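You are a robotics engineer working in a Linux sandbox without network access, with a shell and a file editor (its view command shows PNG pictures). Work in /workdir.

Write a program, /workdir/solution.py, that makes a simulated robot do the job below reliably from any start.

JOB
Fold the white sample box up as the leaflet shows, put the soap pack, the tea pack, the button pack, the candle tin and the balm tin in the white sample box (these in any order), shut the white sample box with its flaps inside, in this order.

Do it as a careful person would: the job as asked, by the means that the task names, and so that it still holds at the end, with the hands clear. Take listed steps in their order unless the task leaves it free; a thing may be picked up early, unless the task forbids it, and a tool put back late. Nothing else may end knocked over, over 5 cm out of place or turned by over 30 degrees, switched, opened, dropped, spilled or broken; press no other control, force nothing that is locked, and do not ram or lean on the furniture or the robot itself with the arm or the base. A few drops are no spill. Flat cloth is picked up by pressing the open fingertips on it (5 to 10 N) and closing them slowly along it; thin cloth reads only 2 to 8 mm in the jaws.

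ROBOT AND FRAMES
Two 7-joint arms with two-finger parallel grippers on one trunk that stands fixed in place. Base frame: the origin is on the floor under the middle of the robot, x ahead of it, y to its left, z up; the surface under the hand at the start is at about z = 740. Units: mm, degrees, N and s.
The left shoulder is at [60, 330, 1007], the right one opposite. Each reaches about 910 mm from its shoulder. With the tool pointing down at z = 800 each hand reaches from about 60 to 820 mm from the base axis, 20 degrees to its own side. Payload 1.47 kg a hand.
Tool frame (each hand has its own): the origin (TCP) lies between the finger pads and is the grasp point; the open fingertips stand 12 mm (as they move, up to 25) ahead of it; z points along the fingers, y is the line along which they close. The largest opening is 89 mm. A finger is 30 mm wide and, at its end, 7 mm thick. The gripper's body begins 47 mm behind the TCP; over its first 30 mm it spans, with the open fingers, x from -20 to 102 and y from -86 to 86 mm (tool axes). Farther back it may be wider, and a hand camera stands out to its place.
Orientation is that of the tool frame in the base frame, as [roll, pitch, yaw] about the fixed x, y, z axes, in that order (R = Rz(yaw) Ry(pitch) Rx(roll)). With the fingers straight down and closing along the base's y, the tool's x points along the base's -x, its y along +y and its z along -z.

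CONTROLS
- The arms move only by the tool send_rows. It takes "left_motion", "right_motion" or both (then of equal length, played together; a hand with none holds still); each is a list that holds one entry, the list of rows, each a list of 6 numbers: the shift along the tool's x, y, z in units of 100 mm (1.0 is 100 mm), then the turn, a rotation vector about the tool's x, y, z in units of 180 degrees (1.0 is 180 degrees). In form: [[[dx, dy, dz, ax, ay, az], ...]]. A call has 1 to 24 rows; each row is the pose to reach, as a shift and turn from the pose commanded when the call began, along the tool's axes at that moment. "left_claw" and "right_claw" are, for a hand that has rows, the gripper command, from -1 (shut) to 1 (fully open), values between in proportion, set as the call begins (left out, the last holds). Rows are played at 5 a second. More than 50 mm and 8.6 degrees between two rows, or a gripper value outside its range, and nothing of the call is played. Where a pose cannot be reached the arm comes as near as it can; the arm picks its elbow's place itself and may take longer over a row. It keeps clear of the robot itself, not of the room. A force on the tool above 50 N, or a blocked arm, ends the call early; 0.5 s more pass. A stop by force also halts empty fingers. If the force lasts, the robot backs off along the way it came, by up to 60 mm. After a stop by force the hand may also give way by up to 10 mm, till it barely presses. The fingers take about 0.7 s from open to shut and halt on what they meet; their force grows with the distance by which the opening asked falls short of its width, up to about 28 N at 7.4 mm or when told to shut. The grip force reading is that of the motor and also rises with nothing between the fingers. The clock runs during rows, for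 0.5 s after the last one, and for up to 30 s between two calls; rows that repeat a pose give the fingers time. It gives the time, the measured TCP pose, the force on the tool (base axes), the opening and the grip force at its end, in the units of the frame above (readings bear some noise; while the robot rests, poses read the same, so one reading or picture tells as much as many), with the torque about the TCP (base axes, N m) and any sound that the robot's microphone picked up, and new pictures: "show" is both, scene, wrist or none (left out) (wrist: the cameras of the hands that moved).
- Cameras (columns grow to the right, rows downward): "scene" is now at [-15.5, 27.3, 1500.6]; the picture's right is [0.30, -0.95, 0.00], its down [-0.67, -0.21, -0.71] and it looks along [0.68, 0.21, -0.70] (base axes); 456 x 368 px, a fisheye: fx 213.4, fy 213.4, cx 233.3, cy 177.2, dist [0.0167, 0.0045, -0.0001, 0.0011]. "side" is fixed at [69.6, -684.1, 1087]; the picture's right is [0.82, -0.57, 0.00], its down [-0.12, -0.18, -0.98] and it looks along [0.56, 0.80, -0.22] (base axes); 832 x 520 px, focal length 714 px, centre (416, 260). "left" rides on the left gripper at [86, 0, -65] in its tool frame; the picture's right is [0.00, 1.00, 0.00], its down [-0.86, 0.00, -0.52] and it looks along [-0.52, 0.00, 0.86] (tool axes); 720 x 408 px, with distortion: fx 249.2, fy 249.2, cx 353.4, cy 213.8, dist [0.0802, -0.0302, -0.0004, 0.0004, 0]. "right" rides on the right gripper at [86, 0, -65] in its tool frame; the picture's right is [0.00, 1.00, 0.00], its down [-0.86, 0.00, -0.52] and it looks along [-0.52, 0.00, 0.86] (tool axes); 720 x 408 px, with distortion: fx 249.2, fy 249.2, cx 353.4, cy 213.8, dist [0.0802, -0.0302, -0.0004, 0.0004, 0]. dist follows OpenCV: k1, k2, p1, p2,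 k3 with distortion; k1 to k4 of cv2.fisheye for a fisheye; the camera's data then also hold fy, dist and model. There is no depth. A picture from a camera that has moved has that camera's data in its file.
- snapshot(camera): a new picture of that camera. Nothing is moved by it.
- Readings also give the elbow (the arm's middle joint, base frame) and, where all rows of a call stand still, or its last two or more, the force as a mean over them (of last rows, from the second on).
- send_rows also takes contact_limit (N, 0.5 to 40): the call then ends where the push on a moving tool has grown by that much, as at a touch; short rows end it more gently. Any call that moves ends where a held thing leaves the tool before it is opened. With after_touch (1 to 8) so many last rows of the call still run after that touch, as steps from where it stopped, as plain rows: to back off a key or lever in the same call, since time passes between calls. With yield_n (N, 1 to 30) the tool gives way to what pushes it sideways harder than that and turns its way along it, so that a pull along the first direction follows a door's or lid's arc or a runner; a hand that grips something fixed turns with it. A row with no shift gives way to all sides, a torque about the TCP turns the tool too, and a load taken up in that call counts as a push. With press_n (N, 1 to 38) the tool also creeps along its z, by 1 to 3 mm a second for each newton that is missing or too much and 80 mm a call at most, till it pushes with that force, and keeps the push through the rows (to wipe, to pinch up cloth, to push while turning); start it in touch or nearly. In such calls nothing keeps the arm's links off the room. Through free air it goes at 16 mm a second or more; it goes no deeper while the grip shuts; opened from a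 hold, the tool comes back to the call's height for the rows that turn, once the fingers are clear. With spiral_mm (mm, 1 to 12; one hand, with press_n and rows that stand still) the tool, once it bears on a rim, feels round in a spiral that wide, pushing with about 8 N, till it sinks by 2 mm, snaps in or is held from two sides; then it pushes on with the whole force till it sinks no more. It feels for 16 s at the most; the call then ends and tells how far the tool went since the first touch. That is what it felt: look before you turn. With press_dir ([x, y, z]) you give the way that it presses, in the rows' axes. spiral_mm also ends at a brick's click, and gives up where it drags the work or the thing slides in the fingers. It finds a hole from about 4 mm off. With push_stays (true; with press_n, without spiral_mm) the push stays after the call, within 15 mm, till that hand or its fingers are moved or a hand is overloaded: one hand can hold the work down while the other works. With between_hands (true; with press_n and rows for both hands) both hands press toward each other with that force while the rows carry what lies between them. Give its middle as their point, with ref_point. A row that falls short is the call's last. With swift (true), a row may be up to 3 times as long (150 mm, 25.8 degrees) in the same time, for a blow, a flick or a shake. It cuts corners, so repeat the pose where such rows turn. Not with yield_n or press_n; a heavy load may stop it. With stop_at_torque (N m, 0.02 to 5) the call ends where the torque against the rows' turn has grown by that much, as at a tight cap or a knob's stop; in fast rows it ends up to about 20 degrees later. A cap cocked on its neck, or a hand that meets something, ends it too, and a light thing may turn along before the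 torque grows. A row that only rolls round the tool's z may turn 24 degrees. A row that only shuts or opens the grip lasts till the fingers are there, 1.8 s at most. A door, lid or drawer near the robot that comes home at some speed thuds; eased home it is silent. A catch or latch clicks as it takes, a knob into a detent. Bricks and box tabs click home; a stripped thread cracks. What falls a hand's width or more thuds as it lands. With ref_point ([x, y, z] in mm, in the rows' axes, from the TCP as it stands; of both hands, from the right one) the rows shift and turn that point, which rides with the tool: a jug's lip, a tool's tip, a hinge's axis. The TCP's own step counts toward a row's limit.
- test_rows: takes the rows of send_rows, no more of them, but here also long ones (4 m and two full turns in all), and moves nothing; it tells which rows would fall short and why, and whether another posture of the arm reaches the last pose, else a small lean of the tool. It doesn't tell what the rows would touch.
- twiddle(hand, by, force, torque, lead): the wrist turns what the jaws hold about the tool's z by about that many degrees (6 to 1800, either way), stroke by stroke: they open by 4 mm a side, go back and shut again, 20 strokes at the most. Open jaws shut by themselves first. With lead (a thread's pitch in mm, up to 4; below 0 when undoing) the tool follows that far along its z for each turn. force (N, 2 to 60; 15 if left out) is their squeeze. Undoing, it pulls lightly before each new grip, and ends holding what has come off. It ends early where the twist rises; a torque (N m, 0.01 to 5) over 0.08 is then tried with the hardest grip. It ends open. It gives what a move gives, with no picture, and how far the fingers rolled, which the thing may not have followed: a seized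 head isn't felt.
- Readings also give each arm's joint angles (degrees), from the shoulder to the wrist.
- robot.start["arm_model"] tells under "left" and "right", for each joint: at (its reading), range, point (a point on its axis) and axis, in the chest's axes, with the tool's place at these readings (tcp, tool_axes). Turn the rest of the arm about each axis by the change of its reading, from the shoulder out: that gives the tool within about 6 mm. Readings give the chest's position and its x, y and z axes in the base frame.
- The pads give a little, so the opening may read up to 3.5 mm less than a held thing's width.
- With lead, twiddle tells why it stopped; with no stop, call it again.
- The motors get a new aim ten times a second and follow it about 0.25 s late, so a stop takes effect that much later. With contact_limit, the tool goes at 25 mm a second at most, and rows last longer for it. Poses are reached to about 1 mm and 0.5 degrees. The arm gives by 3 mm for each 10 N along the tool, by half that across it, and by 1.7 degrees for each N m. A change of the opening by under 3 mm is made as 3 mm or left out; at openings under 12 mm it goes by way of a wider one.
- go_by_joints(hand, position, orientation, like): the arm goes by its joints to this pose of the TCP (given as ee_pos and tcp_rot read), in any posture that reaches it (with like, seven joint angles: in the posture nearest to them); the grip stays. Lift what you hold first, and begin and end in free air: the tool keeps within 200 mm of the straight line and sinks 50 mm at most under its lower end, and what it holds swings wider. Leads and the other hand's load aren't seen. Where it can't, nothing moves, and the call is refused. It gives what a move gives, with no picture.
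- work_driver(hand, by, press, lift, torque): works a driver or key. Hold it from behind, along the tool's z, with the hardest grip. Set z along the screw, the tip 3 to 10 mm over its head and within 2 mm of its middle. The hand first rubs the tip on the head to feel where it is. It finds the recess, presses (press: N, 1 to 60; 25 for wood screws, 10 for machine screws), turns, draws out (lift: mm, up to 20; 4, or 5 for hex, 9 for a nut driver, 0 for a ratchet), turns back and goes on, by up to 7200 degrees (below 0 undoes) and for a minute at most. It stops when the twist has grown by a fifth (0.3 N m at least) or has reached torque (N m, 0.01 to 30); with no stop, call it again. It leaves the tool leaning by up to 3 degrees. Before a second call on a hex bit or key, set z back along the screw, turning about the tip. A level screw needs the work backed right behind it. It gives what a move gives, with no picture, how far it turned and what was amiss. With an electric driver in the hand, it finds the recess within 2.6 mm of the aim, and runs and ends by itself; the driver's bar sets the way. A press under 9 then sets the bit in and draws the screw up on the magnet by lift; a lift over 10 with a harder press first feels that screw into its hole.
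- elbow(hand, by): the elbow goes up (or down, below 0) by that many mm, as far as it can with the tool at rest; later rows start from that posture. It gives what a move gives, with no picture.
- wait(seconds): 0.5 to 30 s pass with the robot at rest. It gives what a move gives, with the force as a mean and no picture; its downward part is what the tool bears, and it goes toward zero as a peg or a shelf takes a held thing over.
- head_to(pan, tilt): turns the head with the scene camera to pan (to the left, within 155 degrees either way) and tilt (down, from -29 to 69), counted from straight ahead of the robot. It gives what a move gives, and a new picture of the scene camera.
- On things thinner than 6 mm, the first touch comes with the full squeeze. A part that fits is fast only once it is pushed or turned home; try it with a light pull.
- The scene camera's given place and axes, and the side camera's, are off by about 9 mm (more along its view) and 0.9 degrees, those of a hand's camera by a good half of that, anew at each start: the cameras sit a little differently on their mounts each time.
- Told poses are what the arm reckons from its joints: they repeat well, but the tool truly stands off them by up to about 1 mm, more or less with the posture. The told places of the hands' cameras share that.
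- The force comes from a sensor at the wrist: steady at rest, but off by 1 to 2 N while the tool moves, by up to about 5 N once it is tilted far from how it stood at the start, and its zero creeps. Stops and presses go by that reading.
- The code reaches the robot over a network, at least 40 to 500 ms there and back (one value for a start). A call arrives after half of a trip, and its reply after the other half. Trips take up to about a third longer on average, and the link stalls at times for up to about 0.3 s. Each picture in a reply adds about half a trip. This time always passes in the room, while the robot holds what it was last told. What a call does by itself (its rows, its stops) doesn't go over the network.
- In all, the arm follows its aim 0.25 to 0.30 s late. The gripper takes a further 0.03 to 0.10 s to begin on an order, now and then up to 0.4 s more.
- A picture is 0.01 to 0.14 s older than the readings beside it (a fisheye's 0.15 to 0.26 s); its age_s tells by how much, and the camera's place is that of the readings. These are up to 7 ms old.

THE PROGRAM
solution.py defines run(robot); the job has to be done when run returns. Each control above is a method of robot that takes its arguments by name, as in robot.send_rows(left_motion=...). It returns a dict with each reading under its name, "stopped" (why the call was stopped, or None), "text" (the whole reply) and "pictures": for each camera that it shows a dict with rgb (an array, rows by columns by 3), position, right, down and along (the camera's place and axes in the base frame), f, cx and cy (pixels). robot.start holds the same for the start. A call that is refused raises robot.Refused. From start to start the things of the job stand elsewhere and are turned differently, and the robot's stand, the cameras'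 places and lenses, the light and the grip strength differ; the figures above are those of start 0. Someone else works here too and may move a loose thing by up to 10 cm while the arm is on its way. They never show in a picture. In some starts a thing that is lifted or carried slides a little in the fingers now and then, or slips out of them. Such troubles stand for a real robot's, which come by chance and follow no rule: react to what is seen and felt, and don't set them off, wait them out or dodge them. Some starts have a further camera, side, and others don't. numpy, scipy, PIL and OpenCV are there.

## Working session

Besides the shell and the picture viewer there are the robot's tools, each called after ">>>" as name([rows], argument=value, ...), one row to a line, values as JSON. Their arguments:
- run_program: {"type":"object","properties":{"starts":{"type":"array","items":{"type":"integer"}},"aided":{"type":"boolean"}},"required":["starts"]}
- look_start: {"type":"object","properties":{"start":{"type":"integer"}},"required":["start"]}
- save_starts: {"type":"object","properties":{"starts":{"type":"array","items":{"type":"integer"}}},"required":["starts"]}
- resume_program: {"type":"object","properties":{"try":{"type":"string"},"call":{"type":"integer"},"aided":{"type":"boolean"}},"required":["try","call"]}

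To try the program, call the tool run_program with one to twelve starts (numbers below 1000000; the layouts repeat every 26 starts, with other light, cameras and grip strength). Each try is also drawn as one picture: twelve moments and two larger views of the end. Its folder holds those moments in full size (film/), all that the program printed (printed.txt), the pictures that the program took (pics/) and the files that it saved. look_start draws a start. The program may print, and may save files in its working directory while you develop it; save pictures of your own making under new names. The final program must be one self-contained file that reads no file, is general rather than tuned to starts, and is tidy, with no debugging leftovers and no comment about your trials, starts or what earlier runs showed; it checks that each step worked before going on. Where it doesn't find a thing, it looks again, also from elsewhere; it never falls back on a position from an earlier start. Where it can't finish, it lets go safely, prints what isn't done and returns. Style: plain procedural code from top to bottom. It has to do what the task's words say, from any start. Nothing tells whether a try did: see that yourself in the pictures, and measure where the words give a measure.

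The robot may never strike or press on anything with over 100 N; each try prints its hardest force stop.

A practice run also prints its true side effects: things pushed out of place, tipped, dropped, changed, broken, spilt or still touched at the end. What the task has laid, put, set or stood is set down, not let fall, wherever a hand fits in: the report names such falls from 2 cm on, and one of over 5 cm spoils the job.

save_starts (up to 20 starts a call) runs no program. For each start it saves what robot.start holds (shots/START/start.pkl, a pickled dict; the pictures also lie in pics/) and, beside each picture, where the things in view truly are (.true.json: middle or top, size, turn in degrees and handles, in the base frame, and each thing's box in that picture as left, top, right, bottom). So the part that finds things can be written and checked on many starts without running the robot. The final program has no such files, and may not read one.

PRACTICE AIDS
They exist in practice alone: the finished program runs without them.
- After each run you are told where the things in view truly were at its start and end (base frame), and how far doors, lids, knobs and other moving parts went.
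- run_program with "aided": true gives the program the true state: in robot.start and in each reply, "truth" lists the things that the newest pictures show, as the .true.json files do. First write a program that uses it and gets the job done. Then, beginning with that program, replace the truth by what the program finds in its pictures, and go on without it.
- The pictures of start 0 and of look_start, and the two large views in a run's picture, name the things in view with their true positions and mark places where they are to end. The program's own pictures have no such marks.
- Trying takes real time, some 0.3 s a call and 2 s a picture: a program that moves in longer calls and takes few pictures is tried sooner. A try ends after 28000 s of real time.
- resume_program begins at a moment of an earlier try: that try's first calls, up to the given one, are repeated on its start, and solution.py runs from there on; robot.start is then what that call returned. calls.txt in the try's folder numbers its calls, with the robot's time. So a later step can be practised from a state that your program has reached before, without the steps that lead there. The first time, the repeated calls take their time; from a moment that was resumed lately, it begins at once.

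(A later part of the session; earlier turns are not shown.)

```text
truly, parts that move: white sample box back wall turns from 90 (shut) to 0 (open) degrees: -0 at the start, -0.2 to 90.5 on the way, 87.4 at the end; white sample box right back ear turns from 90 (shut) to 0 (open) degrees: 0 at the start, -25.4 to 151.8 on the way, 90 at the end; white sample box lid turns from 90 (shut) to 0 (open) degrees: 0 at the start, -0.4 to 92.2 on the way, 90 at the end; white sample box right lid wing turns from 90 (shut) to 0 (open) degrees: 0 at the start, 0 to 150 on the way, 89.2 at the end; white sample box right side turns from 90 (shut) to 0 (open) degrees: -0 at the start, -0 to 145.4 on the way, 89.5 at the end; white sample box left back ear turns from 90 (shut) to 0 (open) degrees: 0 at the start, -30 to 153.2 on the way, 90 at the end; white sample box left lid wing turns from 90 (shut) to 0 (open) degrees: 0 at the start, 0 to 148.6 on the way, 88.3 at the end; white sample box lid flap turns from 90 (shut) to 0 (open) degrees: 0 at the start, 0 to 141.8 on the way, 89.3 at the end
The box is folded, packed and shut.

start 39: the program ran to its end; ended at 1057 s after 491 calls; force stops 0; side effects: none; picture: runs/070_start39/film.png
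truly, at the start (base frame, mm): white sample box middle [572.0, 226.0, 741.0], turned 23.0 degrees; soap pack middle [571.0, -132.0, 749.0], turned -89.0 degrees; white sample box inside top [572.0, 228.0, 743.0], turned 23.0 degrees; tea pack middle [385.0, -4.0, 749.0], turned 68.0 degrees; button pack middle [723.0, -194.0, 748.0], turned 101.0 degrees; candle tin middle [442.0, -200.0, 749.0], turned 79.0 degrees; balm tin middle [685.0, -106.0, 749.0], turned -69.0 degrees; white sample box left side middle [468.0, 182.0, 741.0], turned to -0.0 degrees (shut 90.0, open 0.0); white sample box left back ear middle [428.0, 277.0, 741.0], turned to 0.0 degrees (shut 90.0, open 0.0); white sample box back wall middle [532.0, 321.0, 741.0], turned to -0.0 degrees (shut 90.0, open 0.0); white sample box left front ear middle [508.0, 88.0, 741.0], turned to -0.0 degrees (shut 90.0, open 0.0); white sample box left lid wing middle [399.0, 375.0, 741.0], turned to 0.0 degrees (shut 90.0, open 0.0); white sample box front wall middle [613.0, 131.0, 741.0], turned to -0.0 degrees (shut 90.0, open 0.0); white sample box lid middle [494.0, 411.0, 741.0], turned to 0.0 degrees (shut 90.0, open 0.0); white sample box wall top middle [624.0, 103.0, 741.0], turned to -0.0 degrees (shut 90.0, open 0.0); white sample box right side middle [677.0, 270.0, 741.0], turned to -0.0 degrees (shut 90.0, open 0.0)
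truly, at the end (base frame, mm): white sample box middle [468.0, -135.0, 741.0], turned 0.0 degrees; soap pack middle [413.0, -161.0, 752.0], turned -90.0 degrees; white sample box inside top [468.0, -133.0, 743.0], turned 0.0 degrees; tea pack middle [522.0, -157.0, 752.0], turned -90.0 degrees; button pack middle [465.0, -158.0, 751.0], turned -180.0 degrees; candle tin middle [436.0, -99.0, 752.0], turned 54.0 degrees; balm tin middle [501.0, -98.0, 752.0], turned -80.0 degrees; white sample box wall top middle [469.0, -209.0, 794.0], turned to 90.7 degrees (shut 90.0, open 0.0); white sample box right front ear middle [526.0, -208.0, 768.0], turned to 89.6 degrees (shut 90.0, open 0.0); white sample box front wall middle [469.0, -212.0, 768.0], turned to 89.5 degrees (shut 90.0, open 0.0); white sample box inner wall middle [469.0, -205.0, 768.0], turned to 88.6 degrees (shut 90.0, open 0.0); white sample box lid flap middle [469.0, -201.0, 768.0], turned to 88.4 degrees (shut 90.0, open 0.0); white sample box lid middle [468.0, -130.0, 792.0], turned to 91.8 degrees (shut 90.0, open 0.0); white sample box left front ear middle [411.0, -209.0, 768.0], turned to 89.6 degrees (shut 90.0, open 0.0); white sample box right lid wing middle [551.0, -132.0, 772.0], turned to 88.0 degrees (shut 90.0, open 0.0); white sample box right side middle [555.0, -135.0, 768.0], turned to 89.4 degrees (shut 90.0, open 0.0)
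truly, parts that move: white sample box left side turns from 90 (shut) to 0 (open) degrees: -0 at the start, -0 to 146.6 on the way, 89.4 at the end; white sample box left back ear turns from 90 (shut) to 0 (open) degrees: 0 at the start, -27.9 to 151.9 on the way, 89.6 at the end; white sample box back wall turns from 90 (shut) to 0 (open) degrees: -0 at the start, -0.2 to 90.5 on the way, 89.9 at the end; white sample box left front ear turns from 90 (shut) to 0 (open) degrees: -0 at the start, -27.9 to 149.5 on the way, 89.6 at the end; white sample box left lid wing turns from 90 (shut) to 0 (open) degrees: 0 at the start, 0 to 147.2 on the way, 88 at the end; white sample box front wall turns from 90 (shut) to 0 (open) degrees: -0 at the start, -0 to 89.9 on the way, 89.5 at the end; white sample box lid turns from 90 (shut) to 0 (open) degrees: 0 at the start, -0.3 to 91.8 on the way, 91.8 at the end; white sample box wall top turns from 90 (shut) to 0 (open) degrees: -0 at the start, -0 to 97.2 on the way, 90.7 at the end
The box is folded, packed and shut.

start 40: the program ran to its end; ended at 1428 s after 811 calls; force stops 0; side effects: none; picture: runs/070_start40/film.png
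truly, at the start (base frame, mm): white sample box middle [556.0, 205.0, 741.0], turned 22.0 degrees; soap pack middle [476.0, -149.0, 749.0], turned -93.0 degrees; white sample box inside top [556.0, 206.0, 743.0], turned 22.0 degrees; tea pack middle [551.0, -76.0, 749.0], turned -80.0 degrees; button pack middle [422.0, -25.0, 748.0], turned -128.0 degrees; candle tin middle [785.0, -98.0, 749.0], turned -62.0 degrees; balm tin middle [370.0, -113.0, 749.0], turned 70.0 degrees; white sample box left side middle [451.0, 163.0, 741.0], turned to -0.0 degrees (shut 90.0, open 0.0); white sample box left front ear middle [490.0, 68.0, 741.0], turned to -0.0 degrees (shut 90.0, open 0.0); white sample box left back ear middle [413.0, 258.0, 741.0], turned to 0.0 degrees (shut 90.0, open 0.0); white sample box front wall middle [595.0, 109.0, 741.0], turned to -0.0 degrees (shut 90.0, open 0.0); white sample box back wall middle [518.0, 301.0, 741.0], turned to -0.0 degrees (shut 90.0, open 0.0); white sample box wall top middle [606.0, 81.0, 741.0], turned to -0.0 degrees (shut 90.0, open 0.0); white sample box left lid wing middle [385.0, 357.0, 741.0], turned to 0.0 degrees (shut 90.0, open 0.0); white sample box inner wall middle [617.0, 54.0, 741.0], turned to -0.0 degrees (shut 90.0, open 0.0); white sample box lid middle [482.0, 392.0, 741.0], turned to 0.0 degrees (shut 90.0, open 0.0)
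truly, at the end (base frame, mm): white sample box middle [467.0, -137.0, 741.0], turned 0.0 degrees; soap pack middle [542.0, -332.0, 760.0], turned -104.0 degrees; white sample box inside top [467.0, -136.0, 743.0], turned 0.0 degrees; tea pack middle [538.0, -284.0, 749.0], turned -104.0 degrees; button pack middle [572.0, -399.0, 748.0], turned -174.0 degrees; candle tin middle [468.0, -299.0, 749.0], turned -76.0 degrees; balm tin middle [690.0, -300.0, 749.0], turned 44.0 degrees; white sample box wall top middle [468.0, -211.0, 795.0], turned to 89.0 degrees (shut 90.0, open 0.0); white sample box right front ear middle [525.0, -210.0, 768.0], turned to 89.6 degrees (shut 90.0, open 0.0); white sample box front wall middle [468.0, -214.0, 768.0], turned to 89.5 degrees (shut 90.0, open 0.0); white sample box inner wall middle [468.0, -207.0, 768.0], turned to 90.3 degrees (shut 90.0, open 0.0); white sample box left front ear middle [410.0, -211.0, 768.0], turned to 89.6 degrees (shut 90.0, open 0.0); white sample box right side middle [554.0, -137.0, 768.0], turned to 89.1 degrees (shut 90.0, open 0.0); white sample box left side middle [380.0, -138.0, 768.0], turned to 89.1 degrees (shut 90.0, open 0.0); white sample box right back ear middle [524.0, -63.0, 768.0], turned to 89.1 degrees (shut 90.0, open 0.0); white sample box lid flap middle [466.0, 74.0, 889.0], turned to 83.5 degrees (shut 90.0, open 0.0)
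truly, parts that move: white sample box left side turns from 90 (shut) to 0 (open) degrees: -0 at the start, -0 to 147.6 on the way, 89.1 at the end; white sample box left front ear turns from 90 (shut) to 0 (open) degrees: -0 at the start, -31.1 to 152.7 on the way, 89.6 at the end; white sample box left back ear turns from 90 (shut) to 0 (open) degrees: 0 at the start, -31.1 to 154.3 on the way, 89.8 at the end; white sample box front wall turns from 90 (shut) to 0 (open) degrees: -0 at the start, -0.1 to 90 on the way, 89.5 at the end; white sample box back wall turns from 90 (shut) to 0 (open) degrees: -0 at the start, -0.2 to 41.1 on the way, 41.1 at the end; white sample box wall top turns from 90 (shut) to 0 (open) degrees: -0 at the start, -0 to 97.1 on the way, 89 at the end; white sample box left lid wing turns from 90 (shut) to 0 (open) degrees: 0 at the start, 0 to 147.4 on the way, 87.6 at the end; white sample box inner wall turns from 90 (shut) to 0 (open) degrees: -0 at the start, -0 to 108.9 on the way, 90.3 at the end
Trouble: the soap pack could not be put in
Trouble: the soap pack could not be put in
Trouble: the soap pack could not be put in
Not done: packing the five things, shutting the box

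start 41: the program ran to its end; ended at 1106 s after 501 calls; force stops 0; side effects: none; picture: runs/070_start41/film.png
truly, at the start (base frame, mm): white sample box middle [492.0, 57.0, 741.0], turned 69.0 degrees; soap pack middle [739.0, -103.0, 749.0], turned -47.0 degrees; white sample box inside top [491.0, 58.0, 743.0], turned 69.0 degrees; tea pack middle [492.0, -211.0, 749.0], turned -173.0 degrees; button pack middle [691.0, -318.0, 748.0], turned -99.0 degrees; candle tin middle [449.0, -125.0, 749.0], turned 82.0 degrees; balm tin middle [621.0, -138.0, 749.0], turned -5.0 degrees; white sample box back wall middle [396.0, 94.0, 741.0], turned to -0.0 degrees (shut 90.0, open 0.0); white sample box right side middle [533.0, 163.0, 741.0], turned to -0.0 degrees (shut 90.0, open 0.0); white sample box right back ear middle [437.0, 199.0, 741.0], turned to 0.0 degrees (shut 90.0, open 0.0); white sample box left side middle [452.0, -48.0, 741.0], turned to -0.0 degrees (shut 90.0, open 0.0); white sample box left back ear middle [356.0, -12.0, 741.0], turned to 0.0 degrees (shut 90.0, open 0.0); white sample box front wall middle [589.0, 21.0, 741.0], turned to -0.0 degrees (shut 90.0, open 0.0); white sample box lid middle [304.0, 129.0, 741.0], turned to 0.0 degrees (shut 90.0, open 0.0); white sample box wall top middle [617.0, 10.0, 741.0], turned to -0.0 degrees (shut 90.0, open 0.0); white sample box right front ear middle [629.0, 126.0, 741.0], turned to -0.0 degrees (shut 90.0, open 0.0)
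truly, at the end (base frame, mm): white sample box middle [460.0, -134.0, 741.0], turned 0.0 degrees; soap pack middle [404.0, -157.0, 752.0], turned -91.0 degrees; white sample box inside top [460.0, -132.0, 743.0], turned 0.0 degrees; tea pack middle [512.0, -157.0, 752.0], turned 90.0 degrees; button pack middle [457.0, -156.0, 751.0], turned 180.0 degrees; candle tin middle [425.0, -98.0, 752.0], turned 46.0 degrees; balm tin middle [493.0, -96.0, 752.0], turned -25.0 degrees; white sample box wall top middle [460.0, -207.0, 795.0], turned to 88.2 degrees (shut 90.0, open 0.0); white sample box right front ear middle [517.0, -207.0, 768.0], turned to 89.6 degrees (shut 90.0, open 0.0); white sample box lid flap middle [460.0, -199.0, 776.0], turned to 88.4 degrees (shut 90.0, open 0.0); white sample box front wall middle [460.0, -210.0, 768.0], turned to 89.5 degrees (shut 90.0, open 0.0); white sample box inner wall middle [460.0, -203.0, 769.0], turned to 91.1 degrees (shut 90.0, open 0.0); white sample box lid middle [460.0, -126.0, 796.0], turned to 91.2 degrees (shut 90.0, open 0.0); white sample box left front ear middle [402.0, -207.0, 768.0], turned to 89.6 degrees (shut 90.0, open 0.0); white sample box right lid wing middle [542.0, -130.0, 776.0], turned to 89.3 degrees (shut 90.0, open 0.0); white sample box right side middle [546.0, -134.0, 768.0], turned to 89.5 degrees (shut 90.0, open 0.0)
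truly, parts that move: white sample box back wall turns from 90 (shut) to 0 (open) degrees: -0 at the start, -0.3 to 90.5 on the way, 87.5 at the end; white sample box right side turns from 90 (shut) to 0 (open) degrees: -0 at the start, -0 to 145.1 on the way, 89.5 at the end; white sample box right back ear turns from 90 (shut) to 0 (open) degrees: 0 at the start, -24.5 to 152.9 on the way, 90 at the end; white sample box left side turns from 90 (shut) to 0 (open) degrees: -0 at the start, -0 to 147.7 on the way, 89.5 at the end; white sample box left back ear turns from 90 (shut) to 0 (open) degrees: 0 at the start, -31.8 to 152.6 on the way, 90 at the end; white sample box front wall turns from 90 (shut) to 0 (open) degrees: -0 at the start, -0 to 90.5 on the way, 89.5 at the end; white sample box lid turns from 90 (shut) to 0 (open) degrees: 0 at the start, -0.5 to 92.2 on the way, 91.2 at the end; white sample box wall top turns from 90 (shut) to 0 (open) degrees: -0 at the start, -0 to 97.3 on the way, 88.2 at the end
The box is folded, packed and shut.

start 42: the program ran to its end; ended at 1032 s after 527 calls; force stops 0; side effects: none; picture: runs/070_start42/film.png
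truly, at the start (base frame, mm): white sample box middle [522.0, 226.0, 741.0], turned 71.0 degrees; soap pack middle [562.0, -31.0, 749.0], turned 84.0 degrees; white sample box inside top [520.0, 227.0, 743.0], turned 71.0 degrees; tea pack middle [442.0, -53.0, 749.0], turned 34.0 degrees; button pack middle [729.0, -140.0, 748.0], turned 12.0 degrees; candle tin middle [708.0, 10.0, 749.0], turned 114.0 degrees; balm tin middle [575.0, -137.0, 749.0], turned 24.0 degrees; white sample box back wall middle [425.0, 261.0, 741.0], turned to -0.0 degrees (shut 90.0, open 0.0); white sample box right back ear middle [463.0, 367.0, 741.0], turned to 0.0 degrees (shut 90.0, open 0.0); white sample box right side middle [560.0, 333.0, 741.0], turned to -0.0 degrees (shut 90.0, open 0.0); white sample box lid middle [332.0, 293.0, 741.0], turned to 0.0 degrees (shut 90.0, open 0.0); white sample box right lid wing middle [363.0, 391.0, 741.0], turned to 0.0 degrees (shut 90.0, open 0.0); white sample box left back ear middle [388.0, 154.0, 741.0], turned to 0.0 degrees (shut 90.0, open 0.0); white sample box left side middle [484.0, 120.0, 741.0], turned to -0.0 degrees (shut 90.0, open 0.0); white sample box front wall middle [619.0, 192.0, 741.0], turned to -0.0 degrees (shut 90.0, open 0.0); white sample box right front ear middle [656.0, 299.0, 741.0], turned to -0.0 degrees (shut 90.0, open 0.0)
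truly, at the end (base frame, mm): white sample box middle [464.0, -143.0, 741.0], turned 0.0 degrees; soap pack middle [410.0, -163.0, 752.0], turned -91.0 degrees; white sample box inside top [464.0, -141.0, 743.0], turned 0.0 degrees; tea pack middle [518.0, -163.0, 752.0], turned -91.0 degrees; button pack middle [460.0, -164.0, 751.0], turned -1.0 degrees; candle tin middle [429.0, -106.0, 752.0], turned 94.0 degrees; balm tin middle [496.0, -105.0, 752.0], turned 12.0 degrees; white sample box wall top middle [463.0, -216.0, 795.0], turned to 88.4 degrees (shut 90.0, open 0.0); white sample box lid flap middle [463.0, -208.0, 781.0], turned to 90.0 degrees (shut 90.0, open 0.0); white sample box right front ear middle [521.0, -216.0, 768.0], turned to 89.6 degrees (shut 90.0, open 0.0); white sample box front wall middle [463.0, -219.0, 768.0], turned to 89.5 degrees (shut 90.0, open 0.0); white sample box inner wall middle [463.0, -212.0, 769.0], turned to 90.8 degrees (shut 90.0, open 0.0); white sample box lid middle [464.0, -135.0, 799.0], turned to 89.1 degrees (shut 90.0, open 0.0); white sample box left front ear middle [406.0, -216.0, 768.0], turned to 89.6 degrees (shut 90.0, open 0.0); white sample box right lid wing middle [546.0, -140.0, 779.0], turned to 88.3 degrees (shut 90.0, open 0.0); white sample box right side middle [550.0, -143.0, 768.0], turned to 89.3 degrees (shut 90.0, open 0.0)
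truly, parts that move: white sample box back wall turns from 90 (shut) to 0 (open) degrees: -0 at the start, -0.2 to 90.5 on the way, 87.3 at the end; white sample box right back ear turns from 90 (shut) to 0 (open) degrees: 0 at the start, -27.9 to 152.2 on the way, 90 at the end; white sample box right side turns from 90 (shut) to 0 (open) degrees: -0 at the start, -0 to 146.6 on the way, 89.3 at the end; white sample box lid turns from 90 (shut) to 0 (open) degrees: 0 at the start, -0.4 to 90.5 on the way, 89.1 at the end; white sample box right lid wing turns from 90 (shut) to 0 (open) degrees: 0 at the start, 0 to 148.6 on the way, 88.3 at the end; white sample box left back ear turns from 90 (shut) to 0 (open) degrees: 0 at the start, -26.2 to 151.5 on the way, 90 at the end; white sample box left side turns from 90 (shut) to 0 (open) degrees: -0 at the start, -0 to 145.6 on the way, 89.1 at the end; white sample box front wall turns from 90 (shut) to 0 (open) degrees: -0 at the start, -0 to 90 on the way, 89.5 at the end
The box is folded, packed and shut.

start 43: the program ran to its end; ended at 1089 s after 534 calls; force stops 0; side effects: none; picture: runs/070_start43/film.png
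truly, at the start (base frame, mm): white sample box middle [512.0, 49.0, 741.0], turned 124.0 degrees; soap pack middle [468.0, -284.0, 749.0], turned -82.0 degrees; white sample box inside top [511.0, 48.0, 743.0], turned 124.0 degrees; tea pack middle [658.0, -243.0, 749.0], turned -82.0 degrees; button pack middle [744.0, -45.0, 748.0], turned -97.0 degrees; candle tin middle [620.0, -131.0, 749.0], turned -68.0 degrees; balm tin middle [538.0, -200.0, 749.0], turned -10.0 degrees; white sample box right back ear middle [364.0, 85.0, 741.0], turned to 0.0 degrees (shut 90.0, open 0.0); white sample box left lid wing middle [400.0, -150.0, 741.0], turned to 0.0 degrees (shut 90.0, open 0.0); white sample box back wall middle [427.0, -9.0, 741.0], turned to -0.0 degrees (shut 90.0, open 0.0); white sample box right side middle [449.0, 143.0, 741.0], turned to -0.0 degrees (shut 90.0, open 0.0); white sample box right lid wing middle [285.0, 19.0, 741.0], turned to 0.0 degrees (shut 90.0, open 0.0); white sample box lid middle [345.0, -64.0, 741.0], turned to 0.0 degrees (shut 90.0, open 0.0); white sample box left back ear middle [491.0, -102.0, 741.0], turned to 0.0 degrees (shut 90.0, open 0.0); white sample box lid flap middle [268.0, -116.0, 741.0], turned to 0.0 degrees (shut 90.0, open 0.0); white sample box right front ear middle [534.0, 200.0, 741.0], turned to -0.0 degrees (shut 90.0, open 0.0)
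truly, at the end (base frame, mm): white sample box middle [468.0, -137.0, 741.0], turned 0.0 degrees; soap pack middle [414.0, -161.0, 752.0], turned -89.0 degrees; white sample box inside top [468.0, -135.0, 743.0], turned 0.0 degrees; tea pack middle [523.0, -159.0, 752.0], turned -90.0 degrees; button pack middle [468.0, -159.0, 751.0], turned -179.0 degrees; candle tin middle [437.0, -101.0, 752.0], turned -95.0 degrees; balm tin middle [501.0, -99.0, 752.0], turned -57.0 degrees; white sample box wall top middle [468.0, -210.0, 795.0], turned to 87.4 degrees (shut 90.0, open 0.0); white sample box right front ear middle [526.0, -210.0, 768.0], turned to 89.6 degrees (shut 90.0, open 0.0); white sample box front wall middle [468.0, -214.0, 768.0], turned to 89.5 degrees (shut 90.0, open 0.0); white sample box lid flap middle [468.0, -203.0, 771.0], turned to 90.3 degrees (shut 90.0, open 0.0); white sample box inner wall middle [468.0, -207.0, 769.0], turned to 91.8 degrees (shut 90.0, open 0.0); white sample box lid middle [468.0, -132.0, 794.0], turned to 90.0 degrees (shut 90.0, open 0.0); white sample box left front ear middle [411.0, -211.0, 768.0], turned to 89.6 degrees (shut 90.0, open 0.0); white sample box right lid wing middle [550.0, -135.0, 774.0], turned to 88.0 degrees (shut 90.0, open 0.0); white sample box right side middle [555.0, -136.0, 768.0], turned to 89.3 degrees (shut 90.0, open 0.0)
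truly, parts that move: white sample box right back ear turns from 90 (shut) to 0 (open) degrees: 0 at the start, -25.1 to 151.9 on the way, 90 at the end; white sample box left lid wing turns from 90 (shut) to 0 (open) degrees: 0 at the start, 0 to 146.3 on the way, 88 at the end; white sample box back wall turns from 90 (shut) to 0 (open) degrees: -0 at the start, -0.2 to 90.5 on the way, 90.4 at the end; white sample box right side turns from 90 (shut) to 0 (open) degrees: -0 at the start, -0 to 145.3 on the way, 89.3 at the end; white sample box right lid wing turns from 90 (shut) to 0 (open) degrees: 0 at the start, 0 to 147.8 on the way, 88 at the end; white sample box lid turns from 90 (shut) to 0 (open) degrees: 0 at the start, -0.5 to 90 on the way, 90 at the end; white sample box left back ear turns from 90 (shut) to 0 (open) degrees: 0 at the start, -26.2 to 152.8 on the way, 90 at the end; white sample box lid flap turns from 90 (shut) to 0 (open) degrees: 0 at the start, 0 to 140.4 on the way, 90.3 at the end
The box is folded, packed and shut.

start 44: the program ran to its end; ended at 1108 s after 545 calls; force stops 1, the hardest at 50 N; side effects: none; picture: runs/070_start44/film.png
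truly, at the start (base frame, mm): white sample box middle [491.0, 38.0, 741.0], turned -40.0 degrees; soap pack middle [433.0, -183.0, 749.0], turned -141.0 degrees; white sample box inside top [492.0, 39.0, 743.0], turned -40.0 degrees; tea pack middle [479.0, -310.0, 749.0], turned -139.0 degrees; button pack middle [763.0, -80.0, 748.0], turned -161.0 degrees; candle tin middle [593.0, -217.0, 749.0], turned 36.0 degrees; balm tin middle [681.0, -173.0, 749.0], turned 55.0 degrees; white sample box left side middle [404.0, 111.0, 741.0], turned to -0.0 degrees (shut 90.0, open 0.0); white sample box left back ear middle [470.0, 189.0, 741.0], turned to 0.0 degrees (shut 90.0, open 0.0); white sample box back wall middle [557.0, 117.0, 741.0], turned to -0.0 degrees (shut 90.0, open 0.0); white sample box left front ear middle [338.0, 32.0, 741.0], turned to -0.0 degrees (shut 90.0, open 0.0); white sample box front wall middle [424.0, -41.0, 741.0], turned to -0.0 degrees (shut 90.0, open 0.0); white sample box wall top middle [405.0, -64.0, 741.0], turned to -0.0 degrees (shut 90.0, open 0.0); white sample box right side middle [577.0, -35.0, 741.0], turned to -0.0 degrees (shut 90.0, open 0.0); white sample box left lid wing middle [544.0, 260.0, 741.0], turned to 0.0 degrees (shut 90.0, open 0.0); white sample box lid middle [620.0, 192.0, 741.0], turned to 0.0 degrees (shut 90.0, open 0.0)
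truly, at the end (base frame, mm): white sample box middle [471.0, -134.0, 741.0], turned 0.0 degrees; soap pack middle [417.0, -157.0, 752.0], turned 91.0 degrees; white sample box inside top [471.0, -133.0, 743.0], turned 0.0 degrees; tea pack middle [524.0, -156.0, 752.0], turned 91.0 degrees; button pack middle [467.0, -158.0, 751.0], turned -180.0 degrees; candle tin middle [438.0, -99.0, 752.0], turned 19.0 degrees; balm tin middle [502.0, -98.0, 752.0], turned 48.0 degrees; white sample box wall top middle [471.0, -208.0, 795.0], turned to 89.1 degrees (shut 90.0, open 0.0); white sample box lid flap middle [471.0, -200.0, 777.0], turned to 88.7 degrees (shut 90.0, open 0.0); white sample box right front ear middle [529.0, -207.0, 768.0], turned to 89.6 degrees (shut 90.0, open 0.0); white sample box front wall middle [471.0, -211.0, 768.0], turned to 89.5 degrees (shut 90.0, open 0.0); white sample box inner wall middle [471.0, -204.0, 768.0], turned to 90.1 degrees (shut 90.0, open 0.0); white sample box lid middle [471.0, -127.0, 797.0], turned to 90.8 degrees (shut 90.0, open 0.0); white sample box left front ear middle [414.0, -208.0, 768.0], turned to 89.6 degrees (shut 90.0, open 0.0); white sample box right lid wing middle [552.0, -130.0, 776.0], turned to 90.7 degrees (shut 90.0, open 0.0); white sample box right side middle [557.0, -134.0, 768.0], turned to 89.5 degrees (shut 90.0, open 0.0)
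truly, parts that move: white sample box left side turns from 90 (shut) to 0 (open) degrees: -0 at the start, -0 to 147.5 on the way, 89.2 at the end; white sample box left back ear turns from 90 (shut) to 0 (open) degrees: 0 at the start, -30.5 to 153.9 on the way, 89.8 at the end; white sample box back wall turns from 90 (shut) to 0 (open) degrees: -0 at the start, -0.3 to 90.5 on the way, 87.5 at the end; white sample box left front ear turns from 90 (shut) to 0 (open) degrees: -0 at the start, -30.6 to 152.5 on the way, 89.6 at the end; white sample box front wall turns from 90 (shut) to 0 (open) degrees: -0 at the start, -0.1 to 90 on the way, 89.5 at the end; white sample box wall top turns from 90 (shut) to 0 (open) degrees: -0 at the start, -0 to 96.6 on the way, 89.1 at the end; white sample box right side turns from 90 (shut) to 0 (open) degrees: -0 at the start, -0 to 144.7 on the way, 89.5 at the end; white sample box left lid wing turns from 90 (shut) to 0 (open) degrees: 0 at the start, 0 to 151 on the way, 89.8 at the end
Trouble: a hand ran into something
The box is folded, packed and shut.

start 45: the program ran to its end; ended at 155 s after 104 calls; force stops 0; side effects: none; picture: runs/070_start45/film.png
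truly, at the start (base frame, mm): white sample box middle [512.0, 206.0, 741.0], turned 79.0 degrees; soap pack middle [614.0, -21.0, 749.0], turned 106.0 degrees; white sample box inside top [510.0, 206.0, 743.0], turned 79.0 degrees; tea pack middle [721.0, -146.0, 749.0], turned -15.0 degrees; button pack middle [856.0, -34.0, 748.0], turned -15.0 degrees; candle tin middle [710.0, 9.0, 749.0], turned -138.0 degrees; balm tin middle [511.0, -23.0, 749.0], turned -115.0 degrees; white sample box back wall middle [410.0, 226.0, 741.0], turned to -0.0 degrees (shut 90.0, open 0.0); white sample box left back ear middle [389.0, 115.0, 741.0], turned to 0.0 degrees (shut 90.0, open 0.0); white sample box lid middle [314.0, 245.0, 741.0], turned to -0.0 degrees (shut 90.0, open 0.0); white sample box left side middle [490.0, 95.0, 741.0], turned to -0.0 degrees (shut 90.0, open 0.0); white sample box left lid wing middle [291.0, 146.0, 741.0], turned to 0.0 degrees (shut 90.0, open 0.0); white sample box right back ear middle [433.0, 337.0, 741.0], turned to 0.0 degrees (shut 90.0, open 0.0); white sample box right side middle [534.0, 317.0, 741.0], turned to -0.0 degrees (shut 90.0, open 0.0); white sample box right lid wing middle [331.0, 346.0, 741.0], turned to 0.0 degrees (shut 90.0, open 0.0); white sample box front wall middle [613.0, 186.0, 741.0], turned to -0.0 degrees (shut 90.0, open 0.0)
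truly, at the end (base frame, mm): white sample box middle [512.0, 206.0, 741.0], turned 79.0 degrees; soap pack middle [572.0, -292.0, 749.0], turned 81.0 degrees; white sample box inside top [510.0, 206.0, 743.0], turned 79.0 degrees; tea pack middle [696.0, -405.0, 749.0], turned -38.0 degrees; button pack middle [856.0, -34.0, 748.0], turned -15.0 degrees; candle tin middle [576.0, -401.0, 749.0], turned -174.0 degrees; balm tin middle [696.0, -300.0, 749.0], turned -147.0 degrees; white sample box right side middle [534.0, 317.0, 741.0], turned to -0.0 degrees (shut 90.0, open 0.0); white sample box right back ear middle [433.0, 337.0, 741.0], turned to 0.0 degrees (shut 90.0, open 0.0); white sample box right front ear middle [634.0, 297.0, 741.0], turned to -0.0 degrees (shut 90.0, open 0.0); white sample box right lid wing middle [331.0, 346.0, 741.0], turned to 0.0 degrees (shut 90.0, open 0.0); white sample box back wall middle [410.0, 226.0, 741.0], turned to -0.0 degrees (shut 90.0, open 0.0); white sample box front wall middle [613.0, 186.0, 741.0], turned to -0.0 degrees (shut 90.0, open 0.0); white sample box wall top middle [642.0, 180.0, 741.0], turned to -0.0 degrees (shut 90.0, open 0.0); white sample box lid middle [314.0, 245.0, 741.0], turned to -0.0 degrees (shut 90.0, open 0.0); white sample box inner wall middle [671.0, 174.0, 741.0], turned to -0.0 degrees (shut 90.0, open 0.0)
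truly, parts that move: white sample box back wall turns from 90 (shut) to 0 (open) degrees: -0 at the start, -0 to -0 on the way, -0 at the end; white sample box left back ear turns from 90 (shut) to 0 (open) degrees: 0 at the start, 0 to 0 on the way, 0 at the end; white sample box lid turns from 90 (shut) to 0 (open) degrees: -0 at the start, -0 to -0 on the way, -0 at the end; white sample box left side turns from 90 (shut) to 0 (open) degrees: -0 at the start, -0 to -0 on the way, -0 at the end; white sample box left lid wing turns from 90 (shut) to 0 (open) degrees: 0 at the start, 0 to 0 on the way, 0 at the end; white sample box right back ear turns from 90 (shut) to 0 (open) degrees: 0 at the start, 0 to 0 on the way, 0 at the end; white sample box right side turns from 90 (shut) to 0 (open) degrees: -0 at the start, -0 to -0 on the way, -0 at the end; white sample box right lid wing turns from 90 (shut) to 0 (open) degrees: 0 at the start, 0 to 0 on the way, 0 at the end
Trouble: the button pack lies out of reach
Trouble: the button pack lies out of reach
Trouble: the button pack lies out of reach
Not done: making room for folding, laying the blank within reach, measuring the blank, folding the sides up, folding the ears in, squaring the sides, rolling the front wall over the ears, making room for the lid, folding the lid's wings and flap, raising the back wall, packing the five things, shutting the box
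```

View /workdir/runs/070_start40/film.png

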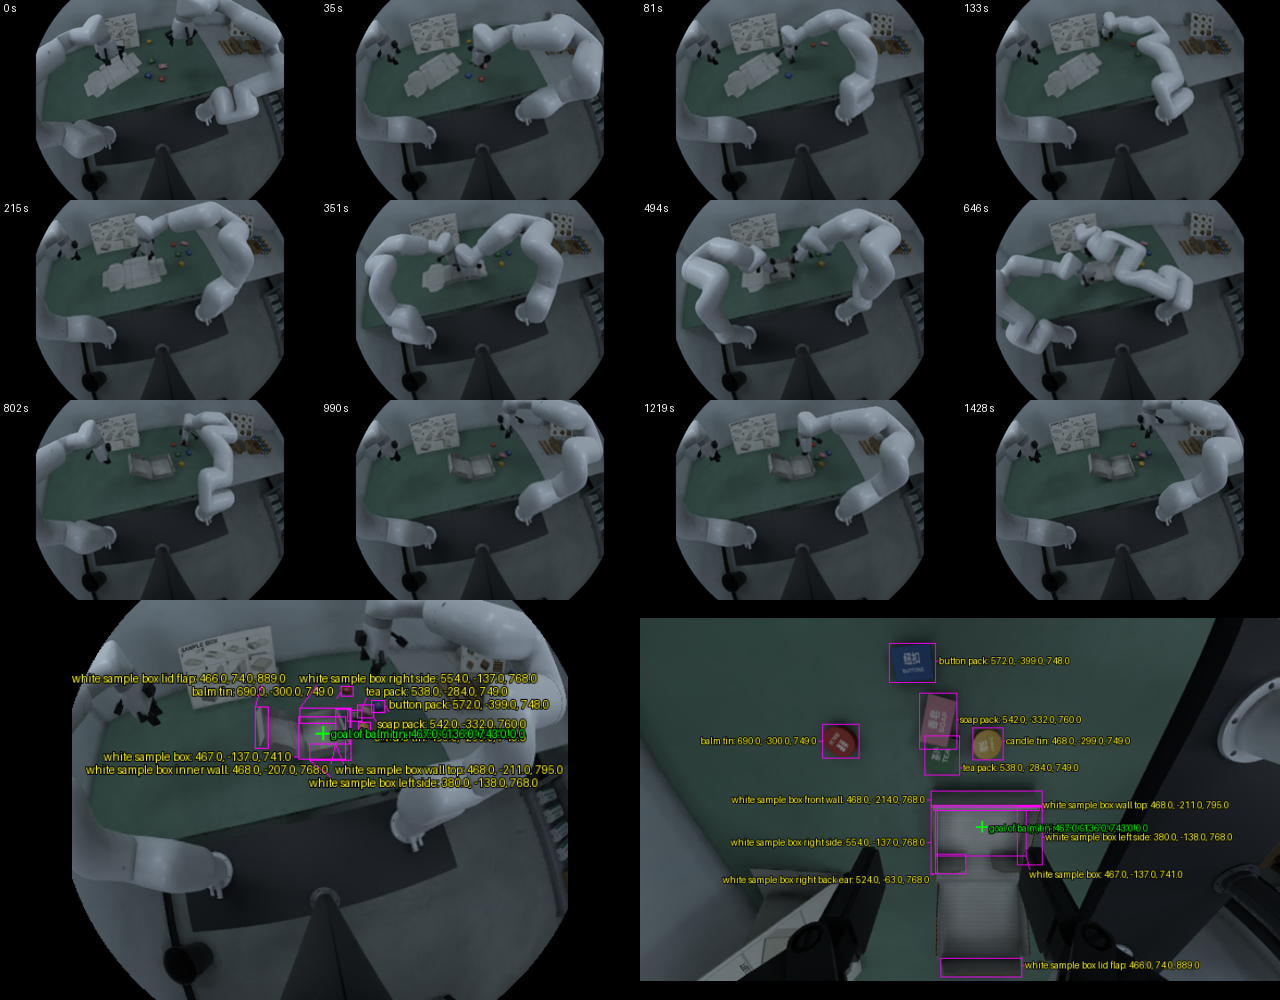

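```bash
cd /workdir/runs; ls 070_start40 070_start40/film; ls 070_start40/pics | grep png | tr '\n' ' ' | cut -c1-1500; echo; grep -v -E "s (send_rows|snapshot|wait|go_by_joints)$" 070_start44/calls.txt | head; cat ../dev/mont.py; grep -h -A8 "  upright" 068_start26/log.txt | cut -c1-150
```

```text
070_start40:
calls.txt
film
film.png
pics
printed.txt
solution.py

070_start40/film:
00_0s.png
01_35s.png
02_81s.png
03_133s.png
04_215s.png
05_351s.png
06_494s.png
07_646s.png
08_802s.png
09_990s.png
10_1219s.png
11_1428s.png
000_left.png 000_right.png 000_scene.png 000_side.png 007_right.png 008_scene.png 017_left.png 018_right.png 019_scene.png 020_left.png 021_right.png 022_scene.png 027_right.png 044_right.png 059_right.png 075_right.png 080_right.png 095_right.png 108_right.png 120_left.png 131_left.png 141_left.png 143_left.png 146_left.png 148_left.png 154_right.png 156_right.png 158_right.png 167_left.png 168_right.png 185_right.png 186_left.png 203_left.png 204_right.png 221_left.png 222_right.png 235_left.png 236_right.png 250_left.png 251_right.png 264_left.png 265_right.png 271_left.png 272_right.png 304_left.png 305_right.png 334_right.png 335_left.png 343_right.png 344_left.png 362_left.png 363_right.png 379_right.png 380_left.png 400_left.png 401_right.png 413_left.png 414_right.png 425_right.png 428_right.png 432_right.png 442_right.png 446_right.png 454_right.png 458_right.png 466_right.png 470_right.png 478_right.png 482_right.png 489_right.png 493_right.png 502_right.png 506_right.png 513_right.png 517_right.png 525_right.png 530_right.png 537_right.png 541_right.png 549_right.png 553_right.png 560_right.png 570_left.png 571_right.png 574_right.png 578_right.png 586_right.png 590_right.png 597_right.png 601_right.png 610_right.png 614_right.png 621_right.png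 625_right.png 633_right.png 637_right.png 645_right.png 649_right.png 657_right.png 661_right.png 668_right.png 672_right.png 680_right.png 685_right.png 692_right.png 696_right.png 704_right.png 708_right.png 715_right.png 

import sys; sys.path.insert(0,'/workdir/dev')
from tools import *
import glob
run=sys.argv[1]; names=sys.argv[2:]; ims=[]
for n in names:
    f=glob.glob('/workdir/runs/%s*/pics/%s*.png'%(run,n))[0]; im=np.ascontiguousarray(bright(cv2.imread(f)[:,:,::-1]))
    im=cv2.resize(im,(540,306),interpolation=cv2.INTER_AREA); cv2.putText(im,f.split('/')[-1][:-4],(3,14),0,0.5,(255,255,0),1); ims.append(im)
while len(ims)%3 and len(ims)>2: ims.append(ims[0]*0)
save('m',np.vstack([np.hstack(ims[i:i+3]) for i in range(0,len(ims),3)]))
  upright l [  0.3  77.2 166.3] F[-1.  1.  0.] r [ -0.3 -22.1   7.4] F[-0.  1. 10.] 
box [ 466.1 -136.8    1.4] 0.83 err [ 0.1 -0.8  0.4]  @370
  seen back [ -122.     0. -1262. -2282.  -685. -1806. -2918.]
back 36
== pack @370 t=709 cpu 15
box [ 465.8 -136.8    1.4] 0.77 err [-0.2 -0.8  0.4]  @373
soap p [ 569.7 -400.5  193.8] 1.00 err [ 1.7  0.5 -0.2] right 14 0 40 @377
held 40.0
  set down 0.67 [-0.1 -0.3  1.2]
```

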